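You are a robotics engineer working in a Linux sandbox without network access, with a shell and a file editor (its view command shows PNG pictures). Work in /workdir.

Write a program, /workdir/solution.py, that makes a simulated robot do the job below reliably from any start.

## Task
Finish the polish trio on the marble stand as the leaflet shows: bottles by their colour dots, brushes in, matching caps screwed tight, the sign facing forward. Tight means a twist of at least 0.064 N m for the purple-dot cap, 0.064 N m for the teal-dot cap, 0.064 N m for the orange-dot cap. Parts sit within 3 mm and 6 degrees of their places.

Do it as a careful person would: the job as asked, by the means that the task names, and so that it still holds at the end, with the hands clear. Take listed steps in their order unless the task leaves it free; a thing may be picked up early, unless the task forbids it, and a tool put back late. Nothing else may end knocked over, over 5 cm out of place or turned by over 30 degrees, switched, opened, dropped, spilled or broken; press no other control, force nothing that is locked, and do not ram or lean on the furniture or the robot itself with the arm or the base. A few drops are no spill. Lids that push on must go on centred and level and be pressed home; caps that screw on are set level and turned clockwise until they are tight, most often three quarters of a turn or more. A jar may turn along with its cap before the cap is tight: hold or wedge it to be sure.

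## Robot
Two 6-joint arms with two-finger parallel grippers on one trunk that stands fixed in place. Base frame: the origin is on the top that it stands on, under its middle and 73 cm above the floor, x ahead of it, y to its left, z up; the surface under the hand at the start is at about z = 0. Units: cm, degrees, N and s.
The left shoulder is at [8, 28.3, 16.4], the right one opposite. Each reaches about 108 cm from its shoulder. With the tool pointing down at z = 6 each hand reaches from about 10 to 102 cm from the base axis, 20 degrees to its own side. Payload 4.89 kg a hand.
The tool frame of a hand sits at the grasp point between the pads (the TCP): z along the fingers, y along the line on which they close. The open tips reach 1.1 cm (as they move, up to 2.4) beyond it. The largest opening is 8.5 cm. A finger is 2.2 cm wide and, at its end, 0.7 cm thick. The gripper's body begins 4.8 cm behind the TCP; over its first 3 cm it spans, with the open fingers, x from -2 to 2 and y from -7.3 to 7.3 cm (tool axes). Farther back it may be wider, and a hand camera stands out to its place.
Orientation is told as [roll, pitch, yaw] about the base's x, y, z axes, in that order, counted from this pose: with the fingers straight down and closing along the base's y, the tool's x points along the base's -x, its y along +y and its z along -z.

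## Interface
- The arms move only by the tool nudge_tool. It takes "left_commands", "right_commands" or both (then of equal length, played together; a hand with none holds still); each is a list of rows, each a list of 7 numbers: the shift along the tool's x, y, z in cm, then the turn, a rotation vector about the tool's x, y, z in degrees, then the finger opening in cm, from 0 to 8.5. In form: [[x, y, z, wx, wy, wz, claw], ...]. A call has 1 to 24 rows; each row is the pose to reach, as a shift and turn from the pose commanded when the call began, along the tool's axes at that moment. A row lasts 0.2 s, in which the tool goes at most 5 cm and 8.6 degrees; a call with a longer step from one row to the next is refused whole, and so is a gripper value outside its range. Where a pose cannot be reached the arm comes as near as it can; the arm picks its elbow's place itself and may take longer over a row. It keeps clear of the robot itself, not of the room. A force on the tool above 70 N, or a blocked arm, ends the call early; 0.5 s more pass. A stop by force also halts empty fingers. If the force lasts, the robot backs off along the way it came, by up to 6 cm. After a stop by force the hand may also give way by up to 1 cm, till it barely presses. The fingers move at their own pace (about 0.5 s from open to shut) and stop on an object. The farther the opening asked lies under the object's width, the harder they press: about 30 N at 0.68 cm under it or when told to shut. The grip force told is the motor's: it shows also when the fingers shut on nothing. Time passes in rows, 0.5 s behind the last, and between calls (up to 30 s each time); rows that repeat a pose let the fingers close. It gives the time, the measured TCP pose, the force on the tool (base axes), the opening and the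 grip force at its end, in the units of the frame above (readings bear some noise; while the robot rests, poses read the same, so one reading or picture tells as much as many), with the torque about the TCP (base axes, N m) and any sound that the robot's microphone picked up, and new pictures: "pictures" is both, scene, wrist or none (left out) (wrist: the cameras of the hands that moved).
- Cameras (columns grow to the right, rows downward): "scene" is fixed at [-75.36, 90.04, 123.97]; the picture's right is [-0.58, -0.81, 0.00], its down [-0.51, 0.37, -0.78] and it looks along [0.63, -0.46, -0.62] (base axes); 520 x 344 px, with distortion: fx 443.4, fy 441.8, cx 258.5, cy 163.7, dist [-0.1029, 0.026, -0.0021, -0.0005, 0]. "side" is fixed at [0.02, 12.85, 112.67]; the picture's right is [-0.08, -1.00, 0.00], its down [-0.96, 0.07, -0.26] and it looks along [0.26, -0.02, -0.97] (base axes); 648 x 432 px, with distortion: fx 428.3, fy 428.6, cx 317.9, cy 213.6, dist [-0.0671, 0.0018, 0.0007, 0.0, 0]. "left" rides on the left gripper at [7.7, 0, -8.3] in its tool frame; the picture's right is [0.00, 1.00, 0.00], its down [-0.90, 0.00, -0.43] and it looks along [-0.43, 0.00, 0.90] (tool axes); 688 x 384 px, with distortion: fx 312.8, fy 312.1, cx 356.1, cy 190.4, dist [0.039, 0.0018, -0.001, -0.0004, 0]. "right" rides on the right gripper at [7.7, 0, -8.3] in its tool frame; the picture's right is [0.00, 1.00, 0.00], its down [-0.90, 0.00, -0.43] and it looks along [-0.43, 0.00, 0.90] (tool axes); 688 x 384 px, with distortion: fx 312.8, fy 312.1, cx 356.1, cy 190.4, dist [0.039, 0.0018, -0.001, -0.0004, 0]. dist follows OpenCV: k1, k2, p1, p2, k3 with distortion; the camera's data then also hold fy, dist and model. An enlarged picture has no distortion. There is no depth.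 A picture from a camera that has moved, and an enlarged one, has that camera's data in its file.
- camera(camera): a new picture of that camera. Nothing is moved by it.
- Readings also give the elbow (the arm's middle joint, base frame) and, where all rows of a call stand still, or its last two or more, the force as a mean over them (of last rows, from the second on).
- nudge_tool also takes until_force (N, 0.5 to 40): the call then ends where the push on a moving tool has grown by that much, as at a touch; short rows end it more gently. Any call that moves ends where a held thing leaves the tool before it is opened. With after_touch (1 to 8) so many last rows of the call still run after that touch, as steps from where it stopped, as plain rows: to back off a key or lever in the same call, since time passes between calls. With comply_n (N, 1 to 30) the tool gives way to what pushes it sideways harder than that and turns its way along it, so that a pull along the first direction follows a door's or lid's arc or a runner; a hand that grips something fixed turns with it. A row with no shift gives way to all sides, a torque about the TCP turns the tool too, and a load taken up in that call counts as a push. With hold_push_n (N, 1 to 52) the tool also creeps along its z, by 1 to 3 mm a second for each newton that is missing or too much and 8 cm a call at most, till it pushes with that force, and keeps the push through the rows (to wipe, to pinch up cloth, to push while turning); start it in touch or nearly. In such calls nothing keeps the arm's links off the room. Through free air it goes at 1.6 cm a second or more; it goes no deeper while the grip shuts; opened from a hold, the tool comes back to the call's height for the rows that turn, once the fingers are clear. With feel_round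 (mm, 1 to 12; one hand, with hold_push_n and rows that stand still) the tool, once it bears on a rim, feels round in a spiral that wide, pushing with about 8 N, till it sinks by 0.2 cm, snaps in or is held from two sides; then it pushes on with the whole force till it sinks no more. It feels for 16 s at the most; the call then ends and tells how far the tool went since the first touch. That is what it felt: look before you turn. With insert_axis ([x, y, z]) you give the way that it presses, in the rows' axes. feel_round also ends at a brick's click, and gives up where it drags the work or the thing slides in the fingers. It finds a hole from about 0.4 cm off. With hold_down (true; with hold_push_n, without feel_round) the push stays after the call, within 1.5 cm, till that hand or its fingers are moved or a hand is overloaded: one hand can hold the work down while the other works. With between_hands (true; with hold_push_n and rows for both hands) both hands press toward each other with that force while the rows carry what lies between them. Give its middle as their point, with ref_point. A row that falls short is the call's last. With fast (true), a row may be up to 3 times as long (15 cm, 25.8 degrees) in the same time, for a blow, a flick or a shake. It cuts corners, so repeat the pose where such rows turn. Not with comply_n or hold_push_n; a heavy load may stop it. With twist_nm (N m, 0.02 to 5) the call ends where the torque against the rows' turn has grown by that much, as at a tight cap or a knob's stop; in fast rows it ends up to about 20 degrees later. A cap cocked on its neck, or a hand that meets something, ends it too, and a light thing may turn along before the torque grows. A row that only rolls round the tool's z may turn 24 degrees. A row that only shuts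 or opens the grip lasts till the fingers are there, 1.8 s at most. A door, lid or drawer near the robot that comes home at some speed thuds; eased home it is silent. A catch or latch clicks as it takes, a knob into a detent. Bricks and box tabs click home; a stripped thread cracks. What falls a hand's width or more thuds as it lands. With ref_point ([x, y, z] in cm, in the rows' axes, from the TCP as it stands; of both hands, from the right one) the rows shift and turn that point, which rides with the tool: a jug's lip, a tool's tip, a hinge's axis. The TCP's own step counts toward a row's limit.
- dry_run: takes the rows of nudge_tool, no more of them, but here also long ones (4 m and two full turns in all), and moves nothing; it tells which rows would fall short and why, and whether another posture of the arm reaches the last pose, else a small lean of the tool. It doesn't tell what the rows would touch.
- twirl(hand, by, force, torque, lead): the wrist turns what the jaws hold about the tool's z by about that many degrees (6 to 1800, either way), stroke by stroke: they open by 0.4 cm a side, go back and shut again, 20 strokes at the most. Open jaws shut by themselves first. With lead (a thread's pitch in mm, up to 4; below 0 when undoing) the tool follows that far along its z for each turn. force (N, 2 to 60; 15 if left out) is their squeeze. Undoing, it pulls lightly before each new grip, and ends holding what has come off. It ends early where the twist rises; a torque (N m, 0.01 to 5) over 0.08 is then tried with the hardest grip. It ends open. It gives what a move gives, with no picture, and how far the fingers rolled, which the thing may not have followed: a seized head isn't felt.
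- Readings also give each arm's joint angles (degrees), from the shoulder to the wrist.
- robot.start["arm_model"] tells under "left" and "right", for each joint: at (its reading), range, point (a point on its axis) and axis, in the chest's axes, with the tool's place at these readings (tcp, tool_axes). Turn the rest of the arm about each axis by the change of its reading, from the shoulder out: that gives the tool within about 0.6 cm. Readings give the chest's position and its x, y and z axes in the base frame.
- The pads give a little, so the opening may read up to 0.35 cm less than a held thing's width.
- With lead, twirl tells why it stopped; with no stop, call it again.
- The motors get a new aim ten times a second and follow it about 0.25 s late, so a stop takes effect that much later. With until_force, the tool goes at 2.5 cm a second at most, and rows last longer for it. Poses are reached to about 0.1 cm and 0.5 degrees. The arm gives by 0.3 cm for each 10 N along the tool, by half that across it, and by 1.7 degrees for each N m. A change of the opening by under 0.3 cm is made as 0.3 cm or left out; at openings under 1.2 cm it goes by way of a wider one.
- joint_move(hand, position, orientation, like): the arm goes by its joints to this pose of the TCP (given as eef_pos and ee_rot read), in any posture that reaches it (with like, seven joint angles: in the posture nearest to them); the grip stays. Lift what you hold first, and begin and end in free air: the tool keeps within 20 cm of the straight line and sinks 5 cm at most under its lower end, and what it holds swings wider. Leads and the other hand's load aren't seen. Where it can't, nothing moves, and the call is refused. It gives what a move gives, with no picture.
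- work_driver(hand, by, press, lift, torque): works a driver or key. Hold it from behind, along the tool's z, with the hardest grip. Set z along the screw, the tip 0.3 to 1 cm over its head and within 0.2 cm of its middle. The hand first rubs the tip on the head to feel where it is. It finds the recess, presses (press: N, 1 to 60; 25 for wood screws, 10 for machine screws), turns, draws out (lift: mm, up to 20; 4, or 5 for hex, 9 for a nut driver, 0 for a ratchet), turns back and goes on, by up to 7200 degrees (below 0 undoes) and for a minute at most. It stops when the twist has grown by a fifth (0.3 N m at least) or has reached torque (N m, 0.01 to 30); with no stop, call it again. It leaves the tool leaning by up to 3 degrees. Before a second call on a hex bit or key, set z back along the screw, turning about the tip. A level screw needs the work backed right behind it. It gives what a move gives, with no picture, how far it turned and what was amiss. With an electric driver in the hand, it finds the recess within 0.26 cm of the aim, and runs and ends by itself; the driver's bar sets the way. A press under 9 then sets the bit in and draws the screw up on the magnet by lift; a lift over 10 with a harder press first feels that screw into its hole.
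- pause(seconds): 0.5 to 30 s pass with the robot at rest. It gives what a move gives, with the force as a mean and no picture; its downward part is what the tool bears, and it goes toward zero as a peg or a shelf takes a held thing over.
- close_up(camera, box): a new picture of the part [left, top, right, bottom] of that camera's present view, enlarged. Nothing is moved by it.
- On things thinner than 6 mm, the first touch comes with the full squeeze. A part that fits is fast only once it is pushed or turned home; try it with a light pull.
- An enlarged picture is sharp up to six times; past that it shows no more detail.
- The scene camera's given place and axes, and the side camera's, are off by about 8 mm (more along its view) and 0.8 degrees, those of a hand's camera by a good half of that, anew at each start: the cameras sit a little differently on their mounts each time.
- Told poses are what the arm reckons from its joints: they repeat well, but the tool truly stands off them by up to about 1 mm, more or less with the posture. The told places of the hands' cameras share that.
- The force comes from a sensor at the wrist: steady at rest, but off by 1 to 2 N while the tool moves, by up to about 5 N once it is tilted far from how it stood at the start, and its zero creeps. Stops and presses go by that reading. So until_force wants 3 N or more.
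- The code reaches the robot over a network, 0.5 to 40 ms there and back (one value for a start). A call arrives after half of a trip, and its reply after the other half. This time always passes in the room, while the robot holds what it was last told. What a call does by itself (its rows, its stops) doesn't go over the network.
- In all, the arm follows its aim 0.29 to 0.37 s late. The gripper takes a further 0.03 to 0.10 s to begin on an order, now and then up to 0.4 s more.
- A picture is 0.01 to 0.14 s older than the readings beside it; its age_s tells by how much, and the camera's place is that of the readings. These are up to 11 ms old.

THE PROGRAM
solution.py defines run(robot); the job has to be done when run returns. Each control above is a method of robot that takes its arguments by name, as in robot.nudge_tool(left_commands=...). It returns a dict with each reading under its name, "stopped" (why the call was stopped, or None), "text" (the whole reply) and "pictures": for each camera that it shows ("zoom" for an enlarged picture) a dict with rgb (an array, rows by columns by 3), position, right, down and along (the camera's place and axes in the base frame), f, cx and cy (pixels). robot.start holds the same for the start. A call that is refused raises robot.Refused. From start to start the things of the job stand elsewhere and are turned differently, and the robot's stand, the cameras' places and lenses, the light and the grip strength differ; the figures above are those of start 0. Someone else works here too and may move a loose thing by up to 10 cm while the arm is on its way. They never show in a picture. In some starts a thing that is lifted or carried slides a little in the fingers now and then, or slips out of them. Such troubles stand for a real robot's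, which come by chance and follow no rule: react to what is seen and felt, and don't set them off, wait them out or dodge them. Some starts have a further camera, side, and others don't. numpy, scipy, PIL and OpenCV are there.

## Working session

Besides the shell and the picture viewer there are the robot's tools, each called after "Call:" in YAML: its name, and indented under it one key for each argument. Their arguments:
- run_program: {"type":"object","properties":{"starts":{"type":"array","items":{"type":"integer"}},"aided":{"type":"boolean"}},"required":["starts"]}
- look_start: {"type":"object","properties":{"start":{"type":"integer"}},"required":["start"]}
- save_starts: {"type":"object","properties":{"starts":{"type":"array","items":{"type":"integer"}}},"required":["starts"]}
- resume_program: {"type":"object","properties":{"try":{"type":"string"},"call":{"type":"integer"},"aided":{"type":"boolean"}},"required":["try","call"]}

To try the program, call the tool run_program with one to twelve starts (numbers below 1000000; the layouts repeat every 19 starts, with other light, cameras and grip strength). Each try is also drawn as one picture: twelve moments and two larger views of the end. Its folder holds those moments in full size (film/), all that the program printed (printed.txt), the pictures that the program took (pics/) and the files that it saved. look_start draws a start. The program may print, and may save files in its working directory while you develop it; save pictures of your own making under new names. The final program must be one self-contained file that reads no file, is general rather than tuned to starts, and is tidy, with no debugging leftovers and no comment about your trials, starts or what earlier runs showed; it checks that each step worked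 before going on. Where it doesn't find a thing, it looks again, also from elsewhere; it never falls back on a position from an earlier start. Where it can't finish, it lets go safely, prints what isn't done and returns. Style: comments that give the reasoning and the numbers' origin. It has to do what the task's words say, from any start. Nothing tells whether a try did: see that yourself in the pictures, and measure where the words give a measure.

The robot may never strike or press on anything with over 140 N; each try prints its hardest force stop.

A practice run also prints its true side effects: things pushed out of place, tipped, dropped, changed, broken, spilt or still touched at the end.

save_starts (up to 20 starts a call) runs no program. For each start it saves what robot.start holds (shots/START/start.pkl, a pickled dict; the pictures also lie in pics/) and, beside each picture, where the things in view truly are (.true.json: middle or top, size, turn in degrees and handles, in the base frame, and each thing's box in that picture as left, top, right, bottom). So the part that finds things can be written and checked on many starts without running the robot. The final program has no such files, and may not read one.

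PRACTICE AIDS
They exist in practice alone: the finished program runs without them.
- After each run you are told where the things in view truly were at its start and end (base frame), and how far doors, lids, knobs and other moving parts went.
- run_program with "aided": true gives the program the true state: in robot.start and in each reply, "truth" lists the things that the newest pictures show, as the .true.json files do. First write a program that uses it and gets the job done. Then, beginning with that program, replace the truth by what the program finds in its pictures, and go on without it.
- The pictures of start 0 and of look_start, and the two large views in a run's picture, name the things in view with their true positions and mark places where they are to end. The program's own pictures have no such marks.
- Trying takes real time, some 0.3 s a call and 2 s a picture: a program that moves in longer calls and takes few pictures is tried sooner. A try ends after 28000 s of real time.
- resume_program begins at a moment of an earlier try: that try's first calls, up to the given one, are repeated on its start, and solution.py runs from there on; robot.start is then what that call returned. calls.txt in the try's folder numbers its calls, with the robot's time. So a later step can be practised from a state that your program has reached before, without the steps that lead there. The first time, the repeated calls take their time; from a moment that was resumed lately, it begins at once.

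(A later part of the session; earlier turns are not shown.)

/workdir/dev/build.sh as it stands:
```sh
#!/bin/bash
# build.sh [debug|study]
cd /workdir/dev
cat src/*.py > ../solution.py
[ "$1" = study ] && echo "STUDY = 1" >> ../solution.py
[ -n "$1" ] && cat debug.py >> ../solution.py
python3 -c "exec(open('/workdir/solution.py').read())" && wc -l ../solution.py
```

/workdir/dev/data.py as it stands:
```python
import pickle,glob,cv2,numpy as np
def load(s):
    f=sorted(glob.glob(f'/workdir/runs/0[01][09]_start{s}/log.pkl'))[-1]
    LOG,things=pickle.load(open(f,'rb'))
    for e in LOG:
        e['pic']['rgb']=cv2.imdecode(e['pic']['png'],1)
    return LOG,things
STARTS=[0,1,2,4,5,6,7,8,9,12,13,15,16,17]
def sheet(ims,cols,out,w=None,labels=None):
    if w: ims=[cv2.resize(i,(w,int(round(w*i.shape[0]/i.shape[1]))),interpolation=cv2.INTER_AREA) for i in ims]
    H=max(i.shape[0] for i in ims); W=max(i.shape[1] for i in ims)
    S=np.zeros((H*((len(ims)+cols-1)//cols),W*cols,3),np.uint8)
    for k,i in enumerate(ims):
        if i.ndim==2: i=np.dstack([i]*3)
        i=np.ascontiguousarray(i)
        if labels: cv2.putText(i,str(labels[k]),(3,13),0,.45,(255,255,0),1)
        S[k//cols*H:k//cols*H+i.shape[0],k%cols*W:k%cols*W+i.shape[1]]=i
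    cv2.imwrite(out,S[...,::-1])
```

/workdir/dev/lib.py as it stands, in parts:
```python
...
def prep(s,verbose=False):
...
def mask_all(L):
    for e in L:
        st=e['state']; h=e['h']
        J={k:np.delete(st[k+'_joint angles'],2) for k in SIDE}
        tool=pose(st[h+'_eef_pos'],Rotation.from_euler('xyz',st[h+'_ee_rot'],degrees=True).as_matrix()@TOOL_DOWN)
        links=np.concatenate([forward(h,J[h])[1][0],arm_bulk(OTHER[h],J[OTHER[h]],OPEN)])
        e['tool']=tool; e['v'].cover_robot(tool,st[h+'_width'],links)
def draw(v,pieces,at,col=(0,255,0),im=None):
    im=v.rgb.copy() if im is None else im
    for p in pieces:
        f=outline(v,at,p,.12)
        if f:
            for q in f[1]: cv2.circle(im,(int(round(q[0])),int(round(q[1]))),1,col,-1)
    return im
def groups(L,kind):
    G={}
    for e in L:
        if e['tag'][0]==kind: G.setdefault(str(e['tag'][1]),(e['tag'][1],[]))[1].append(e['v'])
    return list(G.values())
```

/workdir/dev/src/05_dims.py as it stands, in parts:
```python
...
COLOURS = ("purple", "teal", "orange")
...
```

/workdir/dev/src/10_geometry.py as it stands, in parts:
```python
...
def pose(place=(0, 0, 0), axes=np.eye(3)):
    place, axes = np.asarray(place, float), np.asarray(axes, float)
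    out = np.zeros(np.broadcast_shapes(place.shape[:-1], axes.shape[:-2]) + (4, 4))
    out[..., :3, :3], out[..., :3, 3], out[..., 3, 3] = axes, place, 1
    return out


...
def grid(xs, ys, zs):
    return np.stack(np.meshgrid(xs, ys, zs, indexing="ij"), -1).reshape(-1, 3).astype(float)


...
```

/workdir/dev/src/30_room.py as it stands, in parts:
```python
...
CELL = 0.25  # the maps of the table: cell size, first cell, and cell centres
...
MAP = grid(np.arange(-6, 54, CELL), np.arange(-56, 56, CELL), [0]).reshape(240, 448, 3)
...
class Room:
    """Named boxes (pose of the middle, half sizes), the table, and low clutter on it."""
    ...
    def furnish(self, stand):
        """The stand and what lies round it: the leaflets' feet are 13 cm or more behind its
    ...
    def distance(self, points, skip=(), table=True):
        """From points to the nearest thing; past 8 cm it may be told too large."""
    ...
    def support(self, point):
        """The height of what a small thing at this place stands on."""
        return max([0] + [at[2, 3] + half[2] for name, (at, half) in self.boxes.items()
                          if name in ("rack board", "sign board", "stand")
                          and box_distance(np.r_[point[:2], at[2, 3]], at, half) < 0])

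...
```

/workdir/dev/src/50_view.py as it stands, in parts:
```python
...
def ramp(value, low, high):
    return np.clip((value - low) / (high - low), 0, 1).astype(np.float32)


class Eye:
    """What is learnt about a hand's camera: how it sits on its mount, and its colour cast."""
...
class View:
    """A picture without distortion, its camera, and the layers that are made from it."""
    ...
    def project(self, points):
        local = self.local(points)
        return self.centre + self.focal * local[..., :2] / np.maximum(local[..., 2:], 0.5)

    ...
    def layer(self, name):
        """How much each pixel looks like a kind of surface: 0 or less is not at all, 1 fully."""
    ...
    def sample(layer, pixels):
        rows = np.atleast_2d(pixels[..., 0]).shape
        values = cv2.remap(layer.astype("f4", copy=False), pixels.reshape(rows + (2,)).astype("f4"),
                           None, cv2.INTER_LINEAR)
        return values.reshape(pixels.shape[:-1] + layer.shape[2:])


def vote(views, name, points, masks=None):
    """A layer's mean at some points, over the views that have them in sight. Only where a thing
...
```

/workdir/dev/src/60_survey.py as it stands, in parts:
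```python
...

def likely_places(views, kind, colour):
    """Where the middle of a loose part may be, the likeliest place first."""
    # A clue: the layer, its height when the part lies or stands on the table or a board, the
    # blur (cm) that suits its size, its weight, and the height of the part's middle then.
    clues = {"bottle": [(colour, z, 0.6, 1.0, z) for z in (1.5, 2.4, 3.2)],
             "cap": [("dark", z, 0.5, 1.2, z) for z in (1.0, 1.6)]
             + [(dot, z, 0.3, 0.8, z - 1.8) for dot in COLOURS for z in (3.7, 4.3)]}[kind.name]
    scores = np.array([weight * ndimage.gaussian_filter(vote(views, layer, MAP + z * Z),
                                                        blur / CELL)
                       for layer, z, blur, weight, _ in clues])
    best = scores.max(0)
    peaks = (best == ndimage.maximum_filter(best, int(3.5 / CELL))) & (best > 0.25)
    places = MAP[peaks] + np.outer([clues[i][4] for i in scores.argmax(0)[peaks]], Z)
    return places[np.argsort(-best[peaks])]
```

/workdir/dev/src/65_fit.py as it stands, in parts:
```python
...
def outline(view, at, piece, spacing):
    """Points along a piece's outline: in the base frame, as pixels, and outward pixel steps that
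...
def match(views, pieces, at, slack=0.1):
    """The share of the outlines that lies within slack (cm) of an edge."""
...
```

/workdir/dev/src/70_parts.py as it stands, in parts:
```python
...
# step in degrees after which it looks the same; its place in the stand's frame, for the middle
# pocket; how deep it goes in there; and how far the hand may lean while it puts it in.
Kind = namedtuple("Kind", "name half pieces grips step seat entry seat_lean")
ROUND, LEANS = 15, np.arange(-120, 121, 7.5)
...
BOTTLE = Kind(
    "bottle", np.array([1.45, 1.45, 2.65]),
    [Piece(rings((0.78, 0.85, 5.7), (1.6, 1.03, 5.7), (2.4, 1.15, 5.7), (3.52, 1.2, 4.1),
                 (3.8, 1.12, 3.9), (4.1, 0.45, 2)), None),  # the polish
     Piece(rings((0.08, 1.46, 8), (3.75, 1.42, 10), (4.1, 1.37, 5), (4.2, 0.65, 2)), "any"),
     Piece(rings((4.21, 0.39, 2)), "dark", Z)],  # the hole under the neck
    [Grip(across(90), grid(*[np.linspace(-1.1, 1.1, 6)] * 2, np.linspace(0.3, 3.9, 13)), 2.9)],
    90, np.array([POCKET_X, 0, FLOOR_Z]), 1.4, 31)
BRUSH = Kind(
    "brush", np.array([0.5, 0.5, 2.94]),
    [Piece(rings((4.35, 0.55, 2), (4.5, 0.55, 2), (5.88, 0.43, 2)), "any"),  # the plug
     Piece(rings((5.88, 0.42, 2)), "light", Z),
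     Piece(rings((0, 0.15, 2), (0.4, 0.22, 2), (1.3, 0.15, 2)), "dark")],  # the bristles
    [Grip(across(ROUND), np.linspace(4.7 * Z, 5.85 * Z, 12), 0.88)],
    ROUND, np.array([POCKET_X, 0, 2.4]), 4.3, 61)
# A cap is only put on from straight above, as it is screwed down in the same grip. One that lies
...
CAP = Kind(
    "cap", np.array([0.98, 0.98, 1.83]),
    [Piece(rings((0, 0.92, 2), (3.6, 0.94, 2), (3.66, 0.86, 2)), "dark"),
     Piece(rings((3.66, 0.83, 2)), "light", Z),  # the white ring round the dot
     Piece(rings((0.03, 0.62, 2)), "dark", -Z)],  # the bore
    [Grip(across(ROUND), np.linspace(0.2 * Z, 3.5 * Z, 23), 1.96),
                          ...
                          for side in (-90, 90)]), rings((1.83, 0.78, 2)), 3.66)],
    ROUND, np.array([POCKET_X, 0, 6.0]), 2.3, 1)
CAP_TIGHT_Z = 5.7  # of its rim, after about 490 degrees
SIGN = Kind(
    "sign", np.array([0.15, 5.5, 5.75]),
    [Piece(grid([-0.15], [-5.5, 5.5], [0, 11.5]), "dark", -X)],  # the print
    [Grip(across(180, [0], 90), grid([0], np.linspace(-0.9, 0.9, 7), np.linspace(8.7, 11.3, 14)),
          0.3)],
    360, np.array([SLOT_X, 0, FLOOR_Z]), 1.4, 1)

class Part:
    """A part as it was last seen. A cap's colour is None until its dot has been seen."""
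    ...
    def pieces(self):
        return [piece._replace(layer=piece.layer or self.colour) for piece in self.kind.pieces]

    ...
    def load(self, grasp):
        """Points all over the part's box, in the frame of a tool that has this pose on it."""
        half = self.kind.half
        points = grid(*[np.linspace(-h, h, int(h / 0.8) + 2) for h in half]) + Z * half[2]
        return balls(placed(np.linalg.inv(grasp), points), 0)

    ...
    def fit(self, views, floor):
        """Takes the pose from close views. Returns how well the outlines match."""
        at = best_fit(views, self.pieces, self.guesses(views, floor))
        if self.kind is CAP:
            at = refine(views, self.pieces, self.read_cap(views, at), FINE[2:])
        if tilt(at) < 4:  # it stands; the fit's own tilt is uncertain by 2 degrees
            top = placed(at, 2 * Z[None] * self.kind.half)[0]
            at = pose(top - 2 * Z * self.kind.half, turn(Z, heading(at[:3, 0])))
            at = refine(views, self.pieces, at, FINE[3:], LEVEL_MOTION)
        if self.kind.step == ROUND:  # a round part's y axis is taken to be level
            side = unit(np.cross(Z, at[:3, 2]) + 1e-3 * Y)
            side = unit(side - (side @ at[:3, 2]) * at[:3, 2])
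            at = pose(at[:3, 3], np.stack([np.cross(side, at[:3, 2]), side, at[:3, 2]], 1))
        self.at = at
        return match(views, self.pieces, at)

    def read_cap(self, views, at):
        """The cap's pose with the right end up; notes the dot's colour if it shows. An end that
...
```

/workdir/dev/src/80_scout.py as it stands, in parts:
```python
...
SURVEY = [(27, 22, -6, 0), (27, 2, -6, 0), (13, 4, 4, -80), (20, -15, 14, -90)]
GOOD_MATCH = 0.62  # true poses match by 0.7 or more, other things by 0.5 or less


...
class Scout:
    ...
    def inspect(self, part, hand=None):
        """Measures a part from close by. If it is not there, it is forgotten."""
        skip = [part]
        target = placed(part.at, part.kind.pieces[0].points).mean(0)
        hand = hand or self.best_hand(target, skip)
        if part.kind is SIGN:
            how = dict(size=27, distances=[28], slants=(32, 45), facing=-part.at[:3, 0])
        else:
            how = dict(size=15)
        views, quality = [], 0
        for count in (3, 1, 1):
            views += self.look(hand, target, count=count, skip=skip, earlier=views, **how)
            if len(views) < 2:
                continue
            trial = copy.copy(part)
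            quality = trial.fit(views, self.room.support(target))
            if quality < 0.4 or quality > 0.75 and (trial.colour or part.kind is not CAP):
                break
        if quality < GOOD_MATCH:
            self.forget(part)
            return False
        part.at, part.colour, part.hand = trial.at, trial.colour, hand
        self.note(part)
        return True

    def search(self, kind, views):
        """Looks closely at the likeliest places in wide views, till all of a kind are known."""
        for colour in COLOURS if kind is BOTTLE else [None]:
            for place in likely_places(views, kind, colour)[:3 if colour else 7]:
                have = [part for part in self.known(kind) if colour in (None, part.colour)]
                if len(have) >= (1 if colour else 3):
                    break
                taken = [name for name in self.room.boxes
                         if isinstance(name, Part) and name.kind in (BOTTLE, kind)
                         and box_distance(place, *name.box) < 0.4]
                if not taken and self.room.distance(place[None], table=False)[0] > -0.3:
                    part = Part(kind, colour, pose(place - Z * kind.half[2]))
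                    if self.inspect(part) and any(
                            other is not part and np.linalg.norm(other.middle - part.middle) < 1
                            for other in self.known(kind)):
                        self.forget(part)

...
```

```bash
cd /workdir && cat >> dev/lib.py <<'EOF'
def unpack(d):
    v=View.__new__(View); v.eye=Eye(); v.eye.error=d['error']; v.eye.white=d['white']
    v.rgb=cv2.imdecode(d['png'],1); v.open=cv2.imdecode(d['open'],0); v.layers={}
    v.told,v.focal,v.centre,v.boxes=d['told'],d['focal'],d['centre'],d['boxes']; return v
def log(run):
    return pickle.load(open(glob.glob(f'/workdir/runs/{run}*/log.pkl')[0] if '_start' not in run else f'/workdir/runs/{run}/log.pkl','rb'))
KINDS={k.name:k for k in (BOTTLE,BRUSH,CAP,SIGN)}
EOF
cat > dev/t.py <<'EOF'
exec(open('dev/lib.py').read())
G=[]
for s in STARTS:
    L,T,eyes,stands=prep(s); mask_all(L)
    V=[e['v'] for e in L if e['tag']=='survey']
    B=np.array([t['centre'] for t in T if 'polish bottle' in t['name']])
    for c in COLOURS:
        def vt(z,hi):
            total=count=0
            for v in V:
                px=v.project(MAP+z*Z); seen=v.sample(v.open,px)
                total=total+seen*ramp(v.sample(v.layer(c),px),0.1,hi); count=count+seen
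            return total/np.maximum(count,1.5)
        out=[]
        for hi,blur in ((1,.6),(.5,.6),(.5,.9),(.35,.9)):
            vs=np.array([ndimage.gaussian_filter(vt(z,hi),blur/CELL) for z in (1.5,2.4,3.2)]).max(0)
            d=np.linalg.norm(MAP[...,None,:2]-B[:,:2],axis=-1).min(-1)
            out.append('%.2f/%.2f'%(vs[d<1.5].max(),vs[d>3.5].max()))
        print(s,c,out)
EOF
python3 dev/t.py
```

```text
0 purple ['0.83/0.68', '0.92/0.85', '0.72/0.64', '0.75/0.66']
0 teal ['0.69/0.69', '0.88/0.83', '0.64/0.61', '0.67/0.63']
0 orange ['0.71/0.86', '0.89/0.91', '0.69/0.80', '0.73/0.86']
1 purple ['0.65/0.67', '0.86/0.86', '0.63/0.65', '0.67/0.67']
1 teal ['0.69/0.71', '0.89/0.84', '0.66/0.63', '0.70/0.64']
1 orange ['0.78/0.89', '0.94/0.92', '0.75/0.74', '0.78/0.76']
2 purple ['0.63/0.64', '0.83/0.86', '0.62/0.65', '0.67/0.67']
2 teal ['0.64/0.69', '0.85/0.84', '0.61/0.63', '0.65/0.65']
2 orange ['0.72/0.87', '0.92/0.92', '0.72/0.74', '0.75/0.83']
4 purple ['0.68/0.66', '0.87/0.85', '0.67/0.64', '0.72/0.65']
4 teal ['0.61/0.69', '0.85/0.83', '0.63/0.62', '0.67/0.63']
4 orange ['0.80/0.88', '0.93/0.92', '0.76/0.73', '0.79/0.75']
5 purple ['0.65/0.65', '0.85/0.85', '0.62/0.65', '0.67/0.67']
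5 teal ['0.62/0.69', '0.86/0.83', '0.62/0.62', '0.65/0.64']
5 orange ['0.77/0.88', '0.94/0.92', '0.74/0.74', '0.77/0.76']
6 purple ['0.66/0.72', '0.84/0.86', '0.63/0.65', '0.68/0.66']
6 teal ['0.67/0.72', '0.87/0.85', '0.62/0.64', '0.65/0.65']
6 orange ['0.80/0.87', '0.93/0.92', '0.75/0.74', '0.78/0.76']
7 purple ['0.71/0.71', '0.90/0.86', '0.69/0.65', '0.73/0.67']
7 teal ['0.66/0.71', '0.86/0.85', '0.62/0.63', '0.65/0.65']
7 orange ['0.76/0.88', '0.93/0.92', '0.73/0.74', '0.77/0.75']
8 purple ['0.61/0.66', '0.85/0.85', '0.62/0.64', '0.67/0.67']
8 teal ['0.63/0.70', '0.84/0.84', '0.71/0.63', '0.79/0.65']
8 orange ['0.86/0.85', '0.96/0.91', '0.81/0.74', '0.83/0.75']
9 purple ['0.61/0.66', '0.82/0.85', '0.60/0.64', '0.65/0.66']
9 teal ['0.71/0.72', '0.94/0.86', '0.77/0.65', '0.81/0.67']
9 orange ['0.75/0.88', '0.93/0.92', '0.73/0.73', '0.76/0.75']
12 purple ['0.72/0.66', '0.89/0.86', '0.71/0.65', '0.76/0.67']
12 teal ['0.66/0.68', '0.86/0.83', '0.63/0.61', '0.67/0.63']
12 orange ['0.74/0.87', '0.93/0.92', '0.73/0.74', '0.76/0.76']
13 purple ['0.69/0.67', '0.87/0.85', '0.65/0.65', '0.69/0.66']
13 teal ['0.58/0.67', '0.86/0.84', '0.70/0.63', '0.77/0.65']
13 orange ['0.62/0.85', '0.90/0.92', '0.76/0.73', '0.81/0.75']
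15 purple ['0.67/0.70', '0.87/0.85', '0.65/0.64', '0.69/0.66']
15 teal ['0.67/0.69', '0.87/0.82', '0.63/0.62', '0.66/0.64']
15 orange ['0.74/0.86', '0.89/0.92', '0.70/0.75', '0.74/0.85']
16 purple ['0.83/0.62', '0.93/0.86', '0.74/0.65', '0.76/0.67']
16 teal ['0.60/0.66', '0.84/0.84', '0.62/0.63', '0.66/0.64']
16 orange ['0.79/0.87', '0.92/0.92', '0.75/0.75', '0.78/0.90']
17 purple ['0.71/0.62', '0.88/0.85', '0.66/0.65', '0.70/0.68']
17 teal ['0.63/0.65', '0.84/0.83', '0.60/0.62', '0.64/0.64']
17 orange ['0.70/0.87', '0.90/0.92', '0.75/0.74', '0.80/0.76']
```

```bash
cd /workdir && cat > dev/t2.py <<'EOF'
exec(open('dev/lib.py').read())
L=log('013_start5'); ims=[];lab=[]
for e in L:
    if e['tag']=='fit' and e['kind']=='bottle' and len(e['views'])==3:
        p=Part(KINDS[e['kind']],e['colour'],e['at']); V=[unpack(d) for d in e['views']]
        print(e['n'],e['colour'],'%.2f'%e['q'],['%.2f'%match(V,[pc],e['at']) for pc in p.pieces])
        for v in V: ims.append(draw(v,p.pieces,e['at'])); lab.append(e['n'])
sheet(ims,3,'dev/a.png',400,lab)
EOF
python3 dev/t2.py
```

```text
48 purple 0.52 ['0.49', '0.54', '0.00']
58 purple 0.97 ['0.97', '0.97', '1.00']
65 teal 0.67 ['0.54', '0.79', '0.06']
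75 orange 0.70 ['0.62', '0.78', '0.06']
138 purple 0.99 ['1.00', '0.98', '1.00']
```

```bash
cd /workdir && cat > dev/t.py <<'EOF'
exec(open('dev/lib.py').read())
def pm(V,p):
    out=[]
    for pc in p.pieces:
        n=sum(len(f[0]) for f in (outline(v,p.at,pc,.15) for v in V) if f)
        out.append('%.2f(%d)'%(match(V,[pc],p.at),n))
    return ' '.join(out)
rng=np.random.default_rng(0)
for s in STARTS:
    L,T,eyes,stands=prep(s); mask_all(L)
    V=[e['v'] for e in L if e['tag']=='survey']
    st=stands['left'][:3,3]
    C=np.array([t['centre'] for t in T if 'dot cap' in t['name']])
    clues=[("dark", z, 0.5, 1.2, z) for z in (1.0, 1.6)]+[(dot, z, 0.3, 0.8, z - 1.8) for dot in COLOURS for z in (3.7, 4.3)]
    sc=np.array([w*ndimage.gaussian_filter(vote(V,l,MAP+z*Z),b/CELL) for l,z,b,w,_ in clues]); best=sc.max(0)
    pk=(best==ndimage.maximum_filter(best,14))&(best>.25)
    P=MAP[pk]; S=best[pk]; o=np.argsort(-(np.minimum(S,.6)-np.linalg.norm(P-st,axis=1)/100))
    print(s,' '.join(('*' if np.linalg.norm(C[:,:2]-P[i,:2],axis=1).min()<2 else '')+'%.2f%s(%d,%d)'%(S[i],clues[sc.argmax(0)[pk][i]][0][0],*(P[i]-st)[:2]) for i in o[:12]))
    for kind,tag in ((BOTTLE,'bottle'),(CAP,'cap')):
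        for t,Vs in groups(L,tag):
            Vs=Vs[:3]
            if len(Vs)<2: continue
            col=None
            if kind is BOTTLE: col=max(COLOURS,key=lambda c:vote(Vs,c,np.array(t['centre'])+grid(*[[-.5,0,.5]]*3)).mean())
            p=Part(kind,col,pose(np.array(t['centre'])+rng.normal(size=3)*.4-Z*kind.half[2]))
            q=p.fit(Vs,0)
            print('    ',p,'tilt',t['tilt'],'%.2f'%q,pm(Vs,p),'err %.2f'%np.linalg.norm(p.middle-t['centre']))
EOF
python3 dev/t.py
```

```text
0 *0.87d(-3,-11) 0.75p(5,14) *0.69t(-5,-21) 0.67o(-15,17) 0.39t(-3,0) 0.41o(-3,-5) 0.68t(0,26) 0.38p(-3,5) 0.63o(22,-19) 0.53t(22,-15) 0.77o(-1,34) 0.66p(1,34)
     purple bottle tilt 18 0.97 0.97(196) 0.95(267) 1.00(46) err 0.06
     teal bottle tilt 0 0.94 0.90(195) 0.96(266) 1.00(46) err 0.10
     orange bottle tilt 0 0.95 0.99(201) 0.92(274) 0.98(44) err 0.10
     teal cap tilt 0 0.82 0.76(179) 0.93(95) 0.00(0) err 0.11
     cap tilt 90 0.97 0.97(217) 0.00(0) 1.00(22) err 0.13
     cap tilt 90 0.91 0.89(219) 0.00(0) 1.00(38) err 0.07
1 *0.70d(3,-11) 0.67p(-2,16) *0.81d(-11,-12) 0.73o(-9,14) 0.67t(-4,28) 0.37o(-3,-5) 0.51d(22,3) 0.31t(-3,0) 0.34p(-3,5) *0.84d(-4,-33) 0.79o(-1,34) 0.50o(20,-13)
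     purple bottle tilt 0 0.94 0.95(195) 0.93(266) 0.99(46) err 0.13
     teal bottle tilt 0 0.93 0.93(194) 0.92(265) 1.00(46) err 0.15
     purple bottle tilt 0 0.33 0.18(117) 0.46(141) 0.00(0) err 4.61
     orange cap tilt 90 0.93 0.92(213) 0.98(29) 0.00(0) err 0.16
     purple cap tilt 80 0.89 0.89(217) 0.85(27) 0.00(0) err 0.10
     cap tilt 90 0.96 0.96(219) 0.00(0) 0.00(0) err 0.11
2 *0.89d(2,-12) 0.66p(0,18) 0.68o(-12,18) *0.68t(-2,-22) 0.67t(2,26) 0.39o(-3,-5) 0.36t(-3,0) *0.82d(-24,-18) 0.36p(-3,5) 0.78o(-1,34) 0.65p(1,34) 0.70t(-8,34)
     purple bottle tilt 0 0.95 0.97(194) 0.94(263) 0.95(46) err 0.06
     teal bottle tilt 0 0.94 0.97(194) 0.91(264) 0.99(46) err 0.10
     orange bottle tilt 0 0.95 0.99(194) 0.93(264) 0.90(46) err 0.06
     cap tilt 90 0.99 0.99(219) 0.00(0) 1.00(21) err 0.02
     cap tilt 90 0.87 0.86(219) 0.00(0) 0.95(19) err 0.13
     teal cap tilt 0 0.81 0.75(178) 0.94(96) 0.00(0) err 0.16
4 0.69p(5,15) *1.04d(6,-15) 0.70o(-21,5) 0.64t(6,24) *1.00d(-18,-19) 0.39o(-3,-5) 0.33t(-3,0) 0.34p(-3,5) 0.78o(-1,34) 0.65p(0,34) 0.66t(-9,33) *1.02d(-7,-34)
     purple bottle tilt 0 0.94 0.93(195) 0.93(267) 1.00(46) err 0.14
     teal bottle tilt 0 0.95 0.96(195) 0.93(267) 0.99(46) err 0.21
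     orange bottle tilt 0 0.94 1.00(159) 0.90(222) 0.97(30) err 0.16
     teal cap tilt 90 0.86 0.92(217) 0.59(50) 0.00(0) err 0.12
     cap tilt 90 0.98 0.98(219) 0.00(0) 1.00(38) err 0.15
     purple cap tilt 90 0.81 0.89(217) 0.21(26) 0.00(0) err 0.24
5 0.68p(-2,15) 0.73o(-8,13) *0.69p(-8,-14) *0.82d(-14,-17) 0.63t(-7,24) *0.89d(-4,-25) 0.37o(-3,-5) 0.31t(-3,0) 0.60o(19,-27) 0.78o(-1,33) 0.63p(1,34) 0.32p(-3,5)
     purple bottle tilt 0 0.94 0.93(195) 0.94(266) 0.99(46) err 0.11
     orange bottle tilt 0 0.96 1.00(199) 0.93(273) 0.97(44) err 0.10
     teal bottle tilt 0 0.93 0.90(195) 0.95(267) 0.95(46) err 0.06
     orange cap tilt 90 0.95 0.95(218) 0.95(25) 0.00(0) err 0.06
     purple cap tilt 0 0.80 0.73(179) 0.94(95) 0.00(0) err 0.11
     cap tilt 90 1.00 1.00(214) 0.00(0) 1.00(22) err 0.09
6 *0.79d(11,0) 0.66p(5,13) 0.73o(-13,13) *0.69t(-4,-21) 0.67t(2,22) *0.78d(-8,-22) 0.42o(-3,-5) 0.92d(27,1) 0.36t(-3,0) 0.69d(26,15) 0.35p(-3,5) 0.78o(-1,33)
     purple bottle tilt 0 0.94 0.94(195) 0.93(264) 1.00(46) err 0.06
     teal bottle tilt 0 0.96 0.92(195) 0.98(264) 0.99(46) err 0.09
     orange bottle tilt 0 0.95 0.97(193) 0.94(264) 0.94(46) err 0.10
     cap tilt 90 0.96 0.96(219) 0.00(0) 0.95(19) err 0.10
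     teal cap tilt 0 0.85 0.84(198) 0.87(90) 0.00(0) err 0.10
     cap tilt 100 0.97 0.96(214) 0.00(0) 1.00(61) err 0.08
7 *0.77d(-2,-10) 0.69p(-1,13) 0.67o(-10,16) *0.83d(-6,-21) 0.69t(1,23) 0.42o(-3,-5) 0.38t(-3,0) 0.40p(-3,5) 0.78o(-1,34) 0.68p(1,34) *1.01d(6,-33) 0.71t(-9,34)
     purple bottle tilt 0 0.96 0.95(194) 0.97(265) 0.97(46) err 0.04
     teal bottle tilt 0 0.94 0.95(194) 0.92(264) 1.00(46) err 0.07
     orange bottle tilt 0 0.97 1.00(194) 0.95(264) 0.93(46) err 0.03
     teal cap tilt 90 0.94 0.97(218) 0.57(25) 0.95(19) err 0.01
     purple cap tilt 90 0.81 0.78(212) 1.00(29) 0.00(0) err 0.05
     orange cap tilt 90 0.91 0.92(217) 0.87(26) 0.00(0) err 0.06
8 0.64p(-4,17) *0.79d(7,-17) *0.73d(-11,-16) *0.66d(-4,-25) 0.76d(27,-8) 0.76o(-16,25) 0.36o(-3,-5) 0.33t(-3,0) 0.62t(-9,30) 0.60d(-31,0) 0.55d(27,4) 0.78o(-1,33)
     purple bottle tilt 0 0.94 0.94(193) 0.94(263) 0.96(46) err 0.17
     teal bottle tilt 90 0.92 0.85(216) 0.97(291) 0.00(0) err 0.18
     orange bottle tilt 12 0.97 1.00(195) 0.95(264) 0.98(34) err 0.24
     orange cap tilt 90 0.94 0.94(218) 0.84(25) 0.95(19) err 0.18
     cap tilt 90 0.99 0.99(218) 0.00(0) 1.00(21) err 0.11
     cap tilt 90 0.95 0.96(219) 0.81(24) 0.95(19) err 0.15
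9 *0.93d(2,-13) 0.68o(-12,5) 0.63p(2,20) 0.81d(27,0) *0.91d(-11,-27) 0.33t(-3,0) 0.36o(-3,-5) 0.57d(26,12) 0.66t(5,31) *0.78d(0,-33) 0.33p(-3,5) 0.78o(-1,34)
     purple bottle tilt 0 0.92 0.92(195) 0.92(266) 0.93(46) err 0.10
     teal bottle tilt 90 0.88 0.78(215) 0.96(302) 0.00(0) err 0.10
     orange bottle tilt 0 0.96 1.00(195) 0.92(267) 0.96(46) err 0.02
     teal cap tilt 90 0.93 0.97(190) 0.63(27) 0.90(18) err 0.14
     cap tilt 90 1.00 1.00(216) 0.00(0) 1.00(22) err 0.14
     cap tilt 105 0.95 0.94(219) 0.00(0) 0.95(19) err 0.03
12 0.65p(2,10) *0.69p(0,-14) *0.69d(-11,-10) 0.70o(-4,15) 0.66t(2,27) *0.99d(-17,-24) 0.36o(-3,-5) 0.32t(-3,0) 0.50o(21,-7) 0.34p(-3,5) 0.79o(-1,34) 0.67p(1,34)
     purple bottle tilt 64 0.86 0.84(205) 0.87(282) 0.95(28) err 0.11
     teal bottle tilt 0 0.96 0.94(194) 0.97(265) 1.00(46) err 0.16
     orange bottle tilt 0 0.97 0.99(194) 0.95(265) 0.96(46) err 0.18
     orange cap tilt 90 0.92 0.94(212) 0.85(54) 0.00(0) err 0.10
     purple cap tilt 0 0.82 0.72(180) 1.00(95) 0.00(0) err 0.06
     cap tilt 90 0.93 0.95(213) 0.68(24) 1.00(22) err 0.07
13 0.68p(-4,13) *1.05d(4,-15) *0.83d(0,-22) 0.64d(22,3) 0.72d(22,-9) 0.68d(22,-12) *1.03d(-16,-21) 0.36t(-3,0) 0.39o(-3,-5) 0.55o(-14,19) 0.37p(-3,5) 0.61t(-1,31)
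     purple bottle tilt 0 0.95 0.97(195) 0.94(267) 0.99(46) err 0.07
     teal bottle tilt 90 0.92 0.83(214) 0.98(296) 0.60(13) err 0.12
     orange bottle tilt 90 0.97 0.98(214) 0.96(296) 1.00(24) err 0.05
     teal cap tilt 90 0.93 0.94(214) 0.89(28) 0.00(0) err 0.05
     purple cap tilt 90 0.88 0.89(213) 0.84(29) 0.00(0) err 0.16
     cap tilt 90 0.96 0.96(218) 0.00(0) 0.95(19) err 0.15
15 *0.79d(0,-13) 0.68p(0,21) *0.95d(-2,-22) 0.41o(-3,-5) 0.67t(3,26) 0.70o(-27,4) 0.36t(-3,0) 0.77o(-2,33) 0.65p(0,33) 0.33p(-3,5) *0.77d(-6,-33) 0.68t(-9,33)
     purple bottle tilt 0 0.96 0.96(195) 0.95(266) 0.99(46) err 0.03
     teal bottle tilt 0 0.95 0.93(189) 0.95(258) 1.00(48) err 0.04
     orange bottle tilt 0 0.96 1.00(195) 0.93(266) 0.95(46) err 0.06
     cap tilt 90 1.00 1.00(218) 0.00(0) 1.00(39) err 0.12
     purple cap tilt 90 0.89 0.96(216) 0.59(50) 0.00(0) err 0.11
     teal cap tilt 90 0.94 0.96(214) 0.77(28) 0.00(0) err 0.10
16 0.75p(7,10) *0.68p(-2,-15) *0.93d(-9,-20) 0.64t(7,22) 0.57d(13,16) 0.70o(-25,4) 0.35t(-3,0) *0.72d(-11,-26) 0.37p(-3,5) 0.37o(-3,-5) 0.51d(13,21) 0.77o(-2,34)
     purple bottle tilt 17 0.96 0.95(191) 0.96(258) 1.00(47) err 0.05
     teal bottle tilt 0 0.94 0.91(200) 0.95(275) 1.00(44) err 0.04
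     orange bottle tilt 0 0.97 0.99(154) 0.96(200) 0.95(30) err 0.16
     cap tilt 90 0.99 0.99(217) 0.00(0) 1.00(22) err 0.10
     cap tilt 90 0.93 0.95(211) 0.71(24) 1.00(37) err 0.11
     purple cap tilt 0 0.82 0.74(180) 0.97(95) 0.00(0) err 0.10
17 *0.81d(4,-12) 0.69p(2,14) *0.94d(-15,-14) 0.57o(-13,13) 0.64t(1,24) *0.69d(-12,-22) 0.82d(27,0) 0.60d(25,12) 0.35o(-3,-5) 0.33p(-3,5) 0.29t(-3,0) 0.78o(-1,34)
     purple bottle tilt 0 0.93 0.90(195) 0.94(267) 0.99(46) err 0.07
     teal bottle tilt 0 0.91 0.89(195) 0.91(267) 1.00(46) err 0.13
     orange bottle tilt 90 0.95 0.94(216) 0.96(299) 0.59(12) err 0.07
     teal cap tilt 90 0.89 0.91(214) 0.67(28) 0.00(0) err 0.10
     cap tilt 90 1.00 1.00(143) 0.00(0) 1.00(41) err 0.12
     cap tilt 90 0.79 0.83(218) 0.00(0) 0.33(21) err 0.07
```

```bash
cd /workdir && python3 - <<'EOF'
p='/workdir/dev/src/60_survey.py'; s=open(p).read()
i=s.index('def likely_places')
s=s[:i]+'''def likely_places(views, kind, colour, stand):
    """Where the middle of a loose part may be: clear spots first, and of those the ones near the
    stand, as the other job's coloured things lie further off."""
    # A clue: the layer, its height when the part lies or stands on the table or a board, the
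    # blur (cm) that suits its size, and the height of the part's middle then.
    clues = {"bottle": [(colour, z, 0.7, z) for z in (1.5, 2.4, 3.2)],
             "cap": [("dark", z, 0.55, z) for z in (1.0, 1.6)]
             + [(dot, z, 0.25, z - 1.8) for dot in COLOURS for z in (3.7, 4.3)]}[kind.name]
    scores = []
    for layer, z, blur, _ in clues:
        votes = vote(views, layer, MAP + z * Z)
        scores.append(ndimage.gaussian_filter(votes, blur / CELL)
                      - ndimage.gaussian_filter(votes, 3.5 * blur / CELL))
    best = np.max(scores, 0)
    peaks = (best == ndimage.maximum_filter(best, int(3.5 / CELL))) & (best > 0.15)
    places = MAP[peaks] + np.outer([clues[i][3] for i in np.argmax(scores, 0)[peaks]], Z)
    far = np.linalg.norm(places - stand[:3, 3], axis=1)
    return places[np.argsort(far / 200 - np.minimum(best[peaks], 0.5))]


'''
open(p,'w').write(s)
EOF
cat > dev/t.py <<'EOF'
exec(open('dev/lib.py').read())
for s in STARTS:
    L,T,eyes,stands=prep(s); mask_all(L)
    V=[e['v'] for e in L if e['tag']=='survey']
    st=stands['left']; room=Room(); room.furnish(st); room.boxes.pop('unseen')
    C=np.array([t['centre'] for t in T if 'dot cap' in t['name']])
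    B=np.array([t['centre'] for t in T if 'polish bottle' in t['name']])
    def show(P,C): return ' '.join('*' if np.linalg.norm(C[:,:2]-p[:2],axis=1).min()<2 else '(%d,%d)'%tuple((p-st[:3,3])[:2]) for p in P)
    P=likely_places(V,CAP,None,st); P=[p for p in P if room.distance(p[None],table=False)[0]>-.3 and np.linalg.norm(B[:,:2]-p[:2],axis=1).min()>2]
    print(s,'cap',show(P[:7],C),' | ',' | '.join(show(likely_places(V,BOTTLE,c,st)[:2],B) for c in COLOURS))
EOF
python3 dev/t.py
```

```text
0 cap * * * (1,34) (-8,34) (-1,34) (-5,34)  |  * (1,34) | * (-8,34) | * (-1,35)
1 cap * * * (1,34) (-2,34) (-9,33) (-4,-29)  |  * (1,34) | * (-9,34) | * (-1,35)
2 cap * * * (-8,34) (1,34) (-1,34) (-5,34)  |  * (1,34) | * (-8,34) | * (-1,35)
4 cap * * * (-2,34) (1,34) (-9,33) (11,17)  |  * (1,35) | * (-9,35) | * (-1,35)
5 cap * * * (-9,33) (-2,34) (1,34) (-37,0)  |  * (1,34) | * (-9,35) | * (-1,35)
6 cap * * * (-8,32) (1,34) (-1,34) (-4,34)  |  * (1,35) | * (-8,35) | * (-1,35)
7 cap * * * (-9,34) (1,34) (-2,34) (-5,34)  |  * (1,35) | * (-9,34) | * (-1,35)
8 cap * * * (-1,34) (1,33) (-8,33) (-31,0)  |  * (1,34) | (-9,35) * | * (-1,34)
9 cap * * * (-8,33) (-1,34) (1,34) (-32,4)  |  * (1,34) | * (-9,35) | * (-1,35)
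12 cap * * * (-8,34) (1,34) (-2,34) (-5,34)  |  * (1,34) | * (-8,34) | * (-1,35)
13 cap * * * (-9,34) (1,34) (-2,35) (-37,4)  |  * (1,35) | (-9,34) * | * (-2,35)
15 cap * * * (-9,32) (-2,32) (0,33) (10,16)  |  * (1,35) | * (-9,35) | * (-1,35)
16 cap * * * (-2,35) (0,35) (-9,33) (11,14)  |  * (1,35) | * (-9,35) | * (-1,35)
17 cap * * * (-1,34) (1,35) (-8,34) (-32,10)  |  * (1,35) | * (-8,34) | * (-1,35)
```

```bash
cd /workdir/dev && python3 - <<'EOF'
p='/workdir/dev/src/70_parts.py'; s=open(p).read()
s=s.replace('''pocket; how deep it goes in there; and how far the hand may lean while it puts it in.
Kind = namedtuple("Kind", "name half pieces grips step seat entry seat_lean")''','''pocket; how deep it goes in there; how far the hand may lean while it puts it in; and the least
# match of its outline, about 0.1 under a real one's and over that of any look-alike.
Kind = namedtuple("Kind", "name half pieces grips step seat entry seat_lean least_match")''')
s=s.replace("FLOOR_Z]), 1.4, 31)","FLOOR_Z]), 1.4, 31, 0.7)").replace("2.4]), 4.3, 61)","2.4]), 4.3, 61, 0.5)").replace("6.0]), 2.3, 1)","6.0]), 2.3, 1, 0.62)").replace("FLOOR_Z]), 1.4, 1)","FLOOR_Z]), 1.4, 1, 0.5)")
s=s.replace('''        return match(views, self.pieces, at)

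''','''        return min(match(views, self.pieces, at), match(views, self.pieces[:1], at))

''')
open(p,'w').write(s)
p='/workdir/dev/src/80_scout.py'; s=open(p).read()
s=s.replace('''GOOD_MATCH = 0.62  # true poses match by 0.7 or more, other things by 0.5 or less
''','')
s=s.replace("views, quality = [], 0","views, margin = [], -1")
s=s.replace('''            quality = trial.fit(views, self.room.support(target))
            if quality < 0.4 or quality > 0.75 and (trial.colour or part.kind is not CAP):
                break
        if quality < GOOD_MATCH:''','''            margin = trial.fit(views, self.room.support(target)) - part.kind.least_match
            if margin < -0.15 or margin > 0.05 and (trial.colour or part.kind is not CAP):
                break
        if margin < 0:''')
s=s.replace('''            for place in likely_places(views, kind, colour)[:3 if colour else 7]:
''','''            places = likely_places(views, kind, colour, self.stands["left"])
            places = places[self.room.distance(places, table=False) > -0.3]
            for place in places[:3 if colour else 7]:
''').replace('''                if not taken and self.room.distance(place[None], table=False)[0] > -0.3:''','''                if not taken:''')
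open(p,'w').write(s)
EOF
./build.sh study
```

```text
1636 ../solution.py
```

Call:
run_program:
  starts: [5]
  aided: true

```text
start 5: the program ran to its end; ended at 1032 s after 488 calls; force stops 0; side effects: none; picture: runs/014_start5/film.png
truly, at the start (base frame, cm): open polish bottle middle [28.7, 16.6, 3.3], turned -74.0 degrees; polish brush middle [29.8, -15.9, 4.4], turned -96.0 degrees; open polish bottle middle [23.5, 25.1, 3.3], turned 114.0 degrees; polish brush middle [29.4, -20.1, 4.4], turned -96.0 degrees; open polish bottle middle [22.2, 14.6, 3.3], turned 159.0 degrees; polish brush middle [28.9, -24.3, 4.4], turned -96.0 degrees; header sign middle [35.1, 21.6, 6.4], turned -82.0 degrees; purple-dot cap middle [22.4, -14.8, 2.5], turned -96.0 degrees; teal-dot cap middle [16.7, -16.6, 1.6], turned -126.0 degrees; orange-dot cap middle [25.4, -25.2, 1.6], turned -180.0 degrees; leaflet middle [58.4, 61.5, 13.3], turned -90.0 degrees; knurled knob middle [38.5, 52.5, 0.7], turned -90.0 degrees; leaflet middle [56.9, -10.5, 13.3], turned -92.0 degrees; swatch stick middle [39.9, 39.8, 1.8], turned -89.0 degrees; swatch stick middle [36.3, 39.8, 1.8], turned -90.0 degrees; spacer collar middle [41.0, 61.5, 0.5], turned -90.0 degrees
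truly, at the end (base frame, cm): open polish bottle middle [30.1, 5.6, 4.1], turned -90.0 degrees; polish brush middle [30.0, 0.1, 5.3], turned -114.0 degrees; open polish bottle middle [29.9, 0.0, 4.1], turned 90.0 degrees; polish brush middle [29.5, -20.0, 4.4], turned -94.0 degrees; open polish bottle middle [30.0, -5.6, 4.1], turned 180.0 degrees; polish brush middle [30.9, 2.9, 3.2], turned -53.0 degrees; header sign middle [35.1, 21.6, 6.4], turned -82.0 degrees; purple-dot cap middle [22.5, -14.8, 2.5], turned -96.0 degrees; teal-dot cap middle [16.7, -16.5, 1.6], turned 144.0 degrees; orange-dot cap middle [25.5, -25.1, 1.6], turned 91.0 degrees; brush rack middle [24.5, -19.5, 2.9], turned -96.0 degrees; marble bottle stand middle [31.0, 0.0, 1.4], turned -90.0 degrees; leaflet middle [56.9, -10.5, 13.3], turned -92.0 degrees; bottle board middle [28.1, 20.6, 1.3], turned -82.0 degrees
0 tilt 4
[402 826s]    lowered short=4.28 force=[-0.7, -0.7, 0.2]
[411 848s]    lowered short=0.05 force=[-1.0, 0.0, 0.6]
Trying again: brush: it came to rest 4.3 cm too high
[413 851s] choose 9.7s ('brush', 0, 'seat', 'right')
[421 879s]    fit brush n=3 q=0.83 mid=[ 30.03 -15.81   4.33] tilt=0 yaw=0.0 0.4s TRUE polish brush d=[-0.13 -0.09  0.07] yaw -96.0 tilt 0
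[421 879s] MOVE brush -> seat right score=5.23 lean 8/8 open 2.9 grasp [-0.24  0.14  7.41] target [30.11  0.02  2.45]
[424 894s]    stays True off=0.05 q=0.86 TRUE polish brush d=[-0.13 -0.09  0.07] yaw -96.0 tilt 0
[430 903s]    inhand grip w=0.92 f=19.2 dtool=[-0.03  0.15 -0.03] tilt exp 0 TRUE polish brush d=[-0.1  -0.11  0.02] yaw -94.0 tilt 2
[432 906s]    inhand lifted w=0.92 f=19.7 dtool=[-0.08  0.11  0.01] tilt exp 0 TRUE polish brush d=[-0.13 -0.05 -0.02] yaw -95.0 tilt 2
[434 909s]    inhand hover w=0.92 f=19.3 dtool=[-0.04  0.16 -0.05] tilt exp 0 TRUE polish brush d=[-0.15 -0.08  0.04] yaw -110.0 tilt 2
[442 926s]    inhand down w=0.88 f=19.0 dtool=[-0.08  0.08 -0.04] tilt exp 0 TRUE polish brush d=[-0.12  0.    0.03] yaw -110.0 tilt 2
[442 926s]    lowered short=-0.12 force=[0.5, 1.1, 0.5]
[451 940s]    fit brush n=3 q=0.83 mid=[30.06  0.12  5.2 ] tilt=0 yaw=0.0 0.4s TRUE polish brush d=[-0.06 -0.02  0.1 ] yaw -114.0 tilt 0
[451 940s] choose 20.9s ('brush', -1, 'seat', 'right')
[457 970s]    fit brush n=3 q=0.83 mid=[ 29.57 -20.24   4.38] tilt=5 yaw=105.7 0.4s TRUE polish brush d=[-0.17  0.14  0.02] yaw -95.0 tilt 0
[457 970s] MOVE brush -> seat right score=5.33 lean 5/0 open 2.9 grasp [0.   0.   7.42] target [30.1  -5.58  2.45]
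[461 986s]    stays True off=0.07 q=0.86 TRUE polish brush d=[-0.17  0.14  0.02] yaw -95.0 tilt 0
[467 995s]    inhand grip w=0.88 f=19.5 dtool=[-0.16  0.08 -0.04] tilt exp 4 TRUE polish brush d=[-0.04  0.18  0.03] yaw -95.0 tilt 0
[469 999s]    inhand lifted w=0.88 f=19.2 dtool=[-0.14  0.07  0.02] tilt exp 5 TRUE polish brush d=[-0.03  0.16 -0.03] yaw -95.0 tilt 1
[471 1001s]    inhand hover w=0.88 f=19.1 dtool=[-0.11  0.11 -0.03] tilt exp 0 TRUE polish brush d=[-0.13  0.08  0.03] yaw -66.0 tilt 4
[477 1008s]    inhand down w=0.88 f=18.9 dtool=[-0.08  0.07  0.04] tilt exp 0 TRUE polish brush d=[-0.09  0.05 -0.04] yaw -65.0 tilt 4
[477 1008s]    lowered short=4.25 force=[0.7, -0.2, 0.5]
[486 1029s]    lowered short=-0.01 force=[0.7, 0.7, 0.9]
Trying again: brush: it came to rest 4.2 cm too high
Not done: not every brush could be put in
[488 1032s] END cpu 211
```

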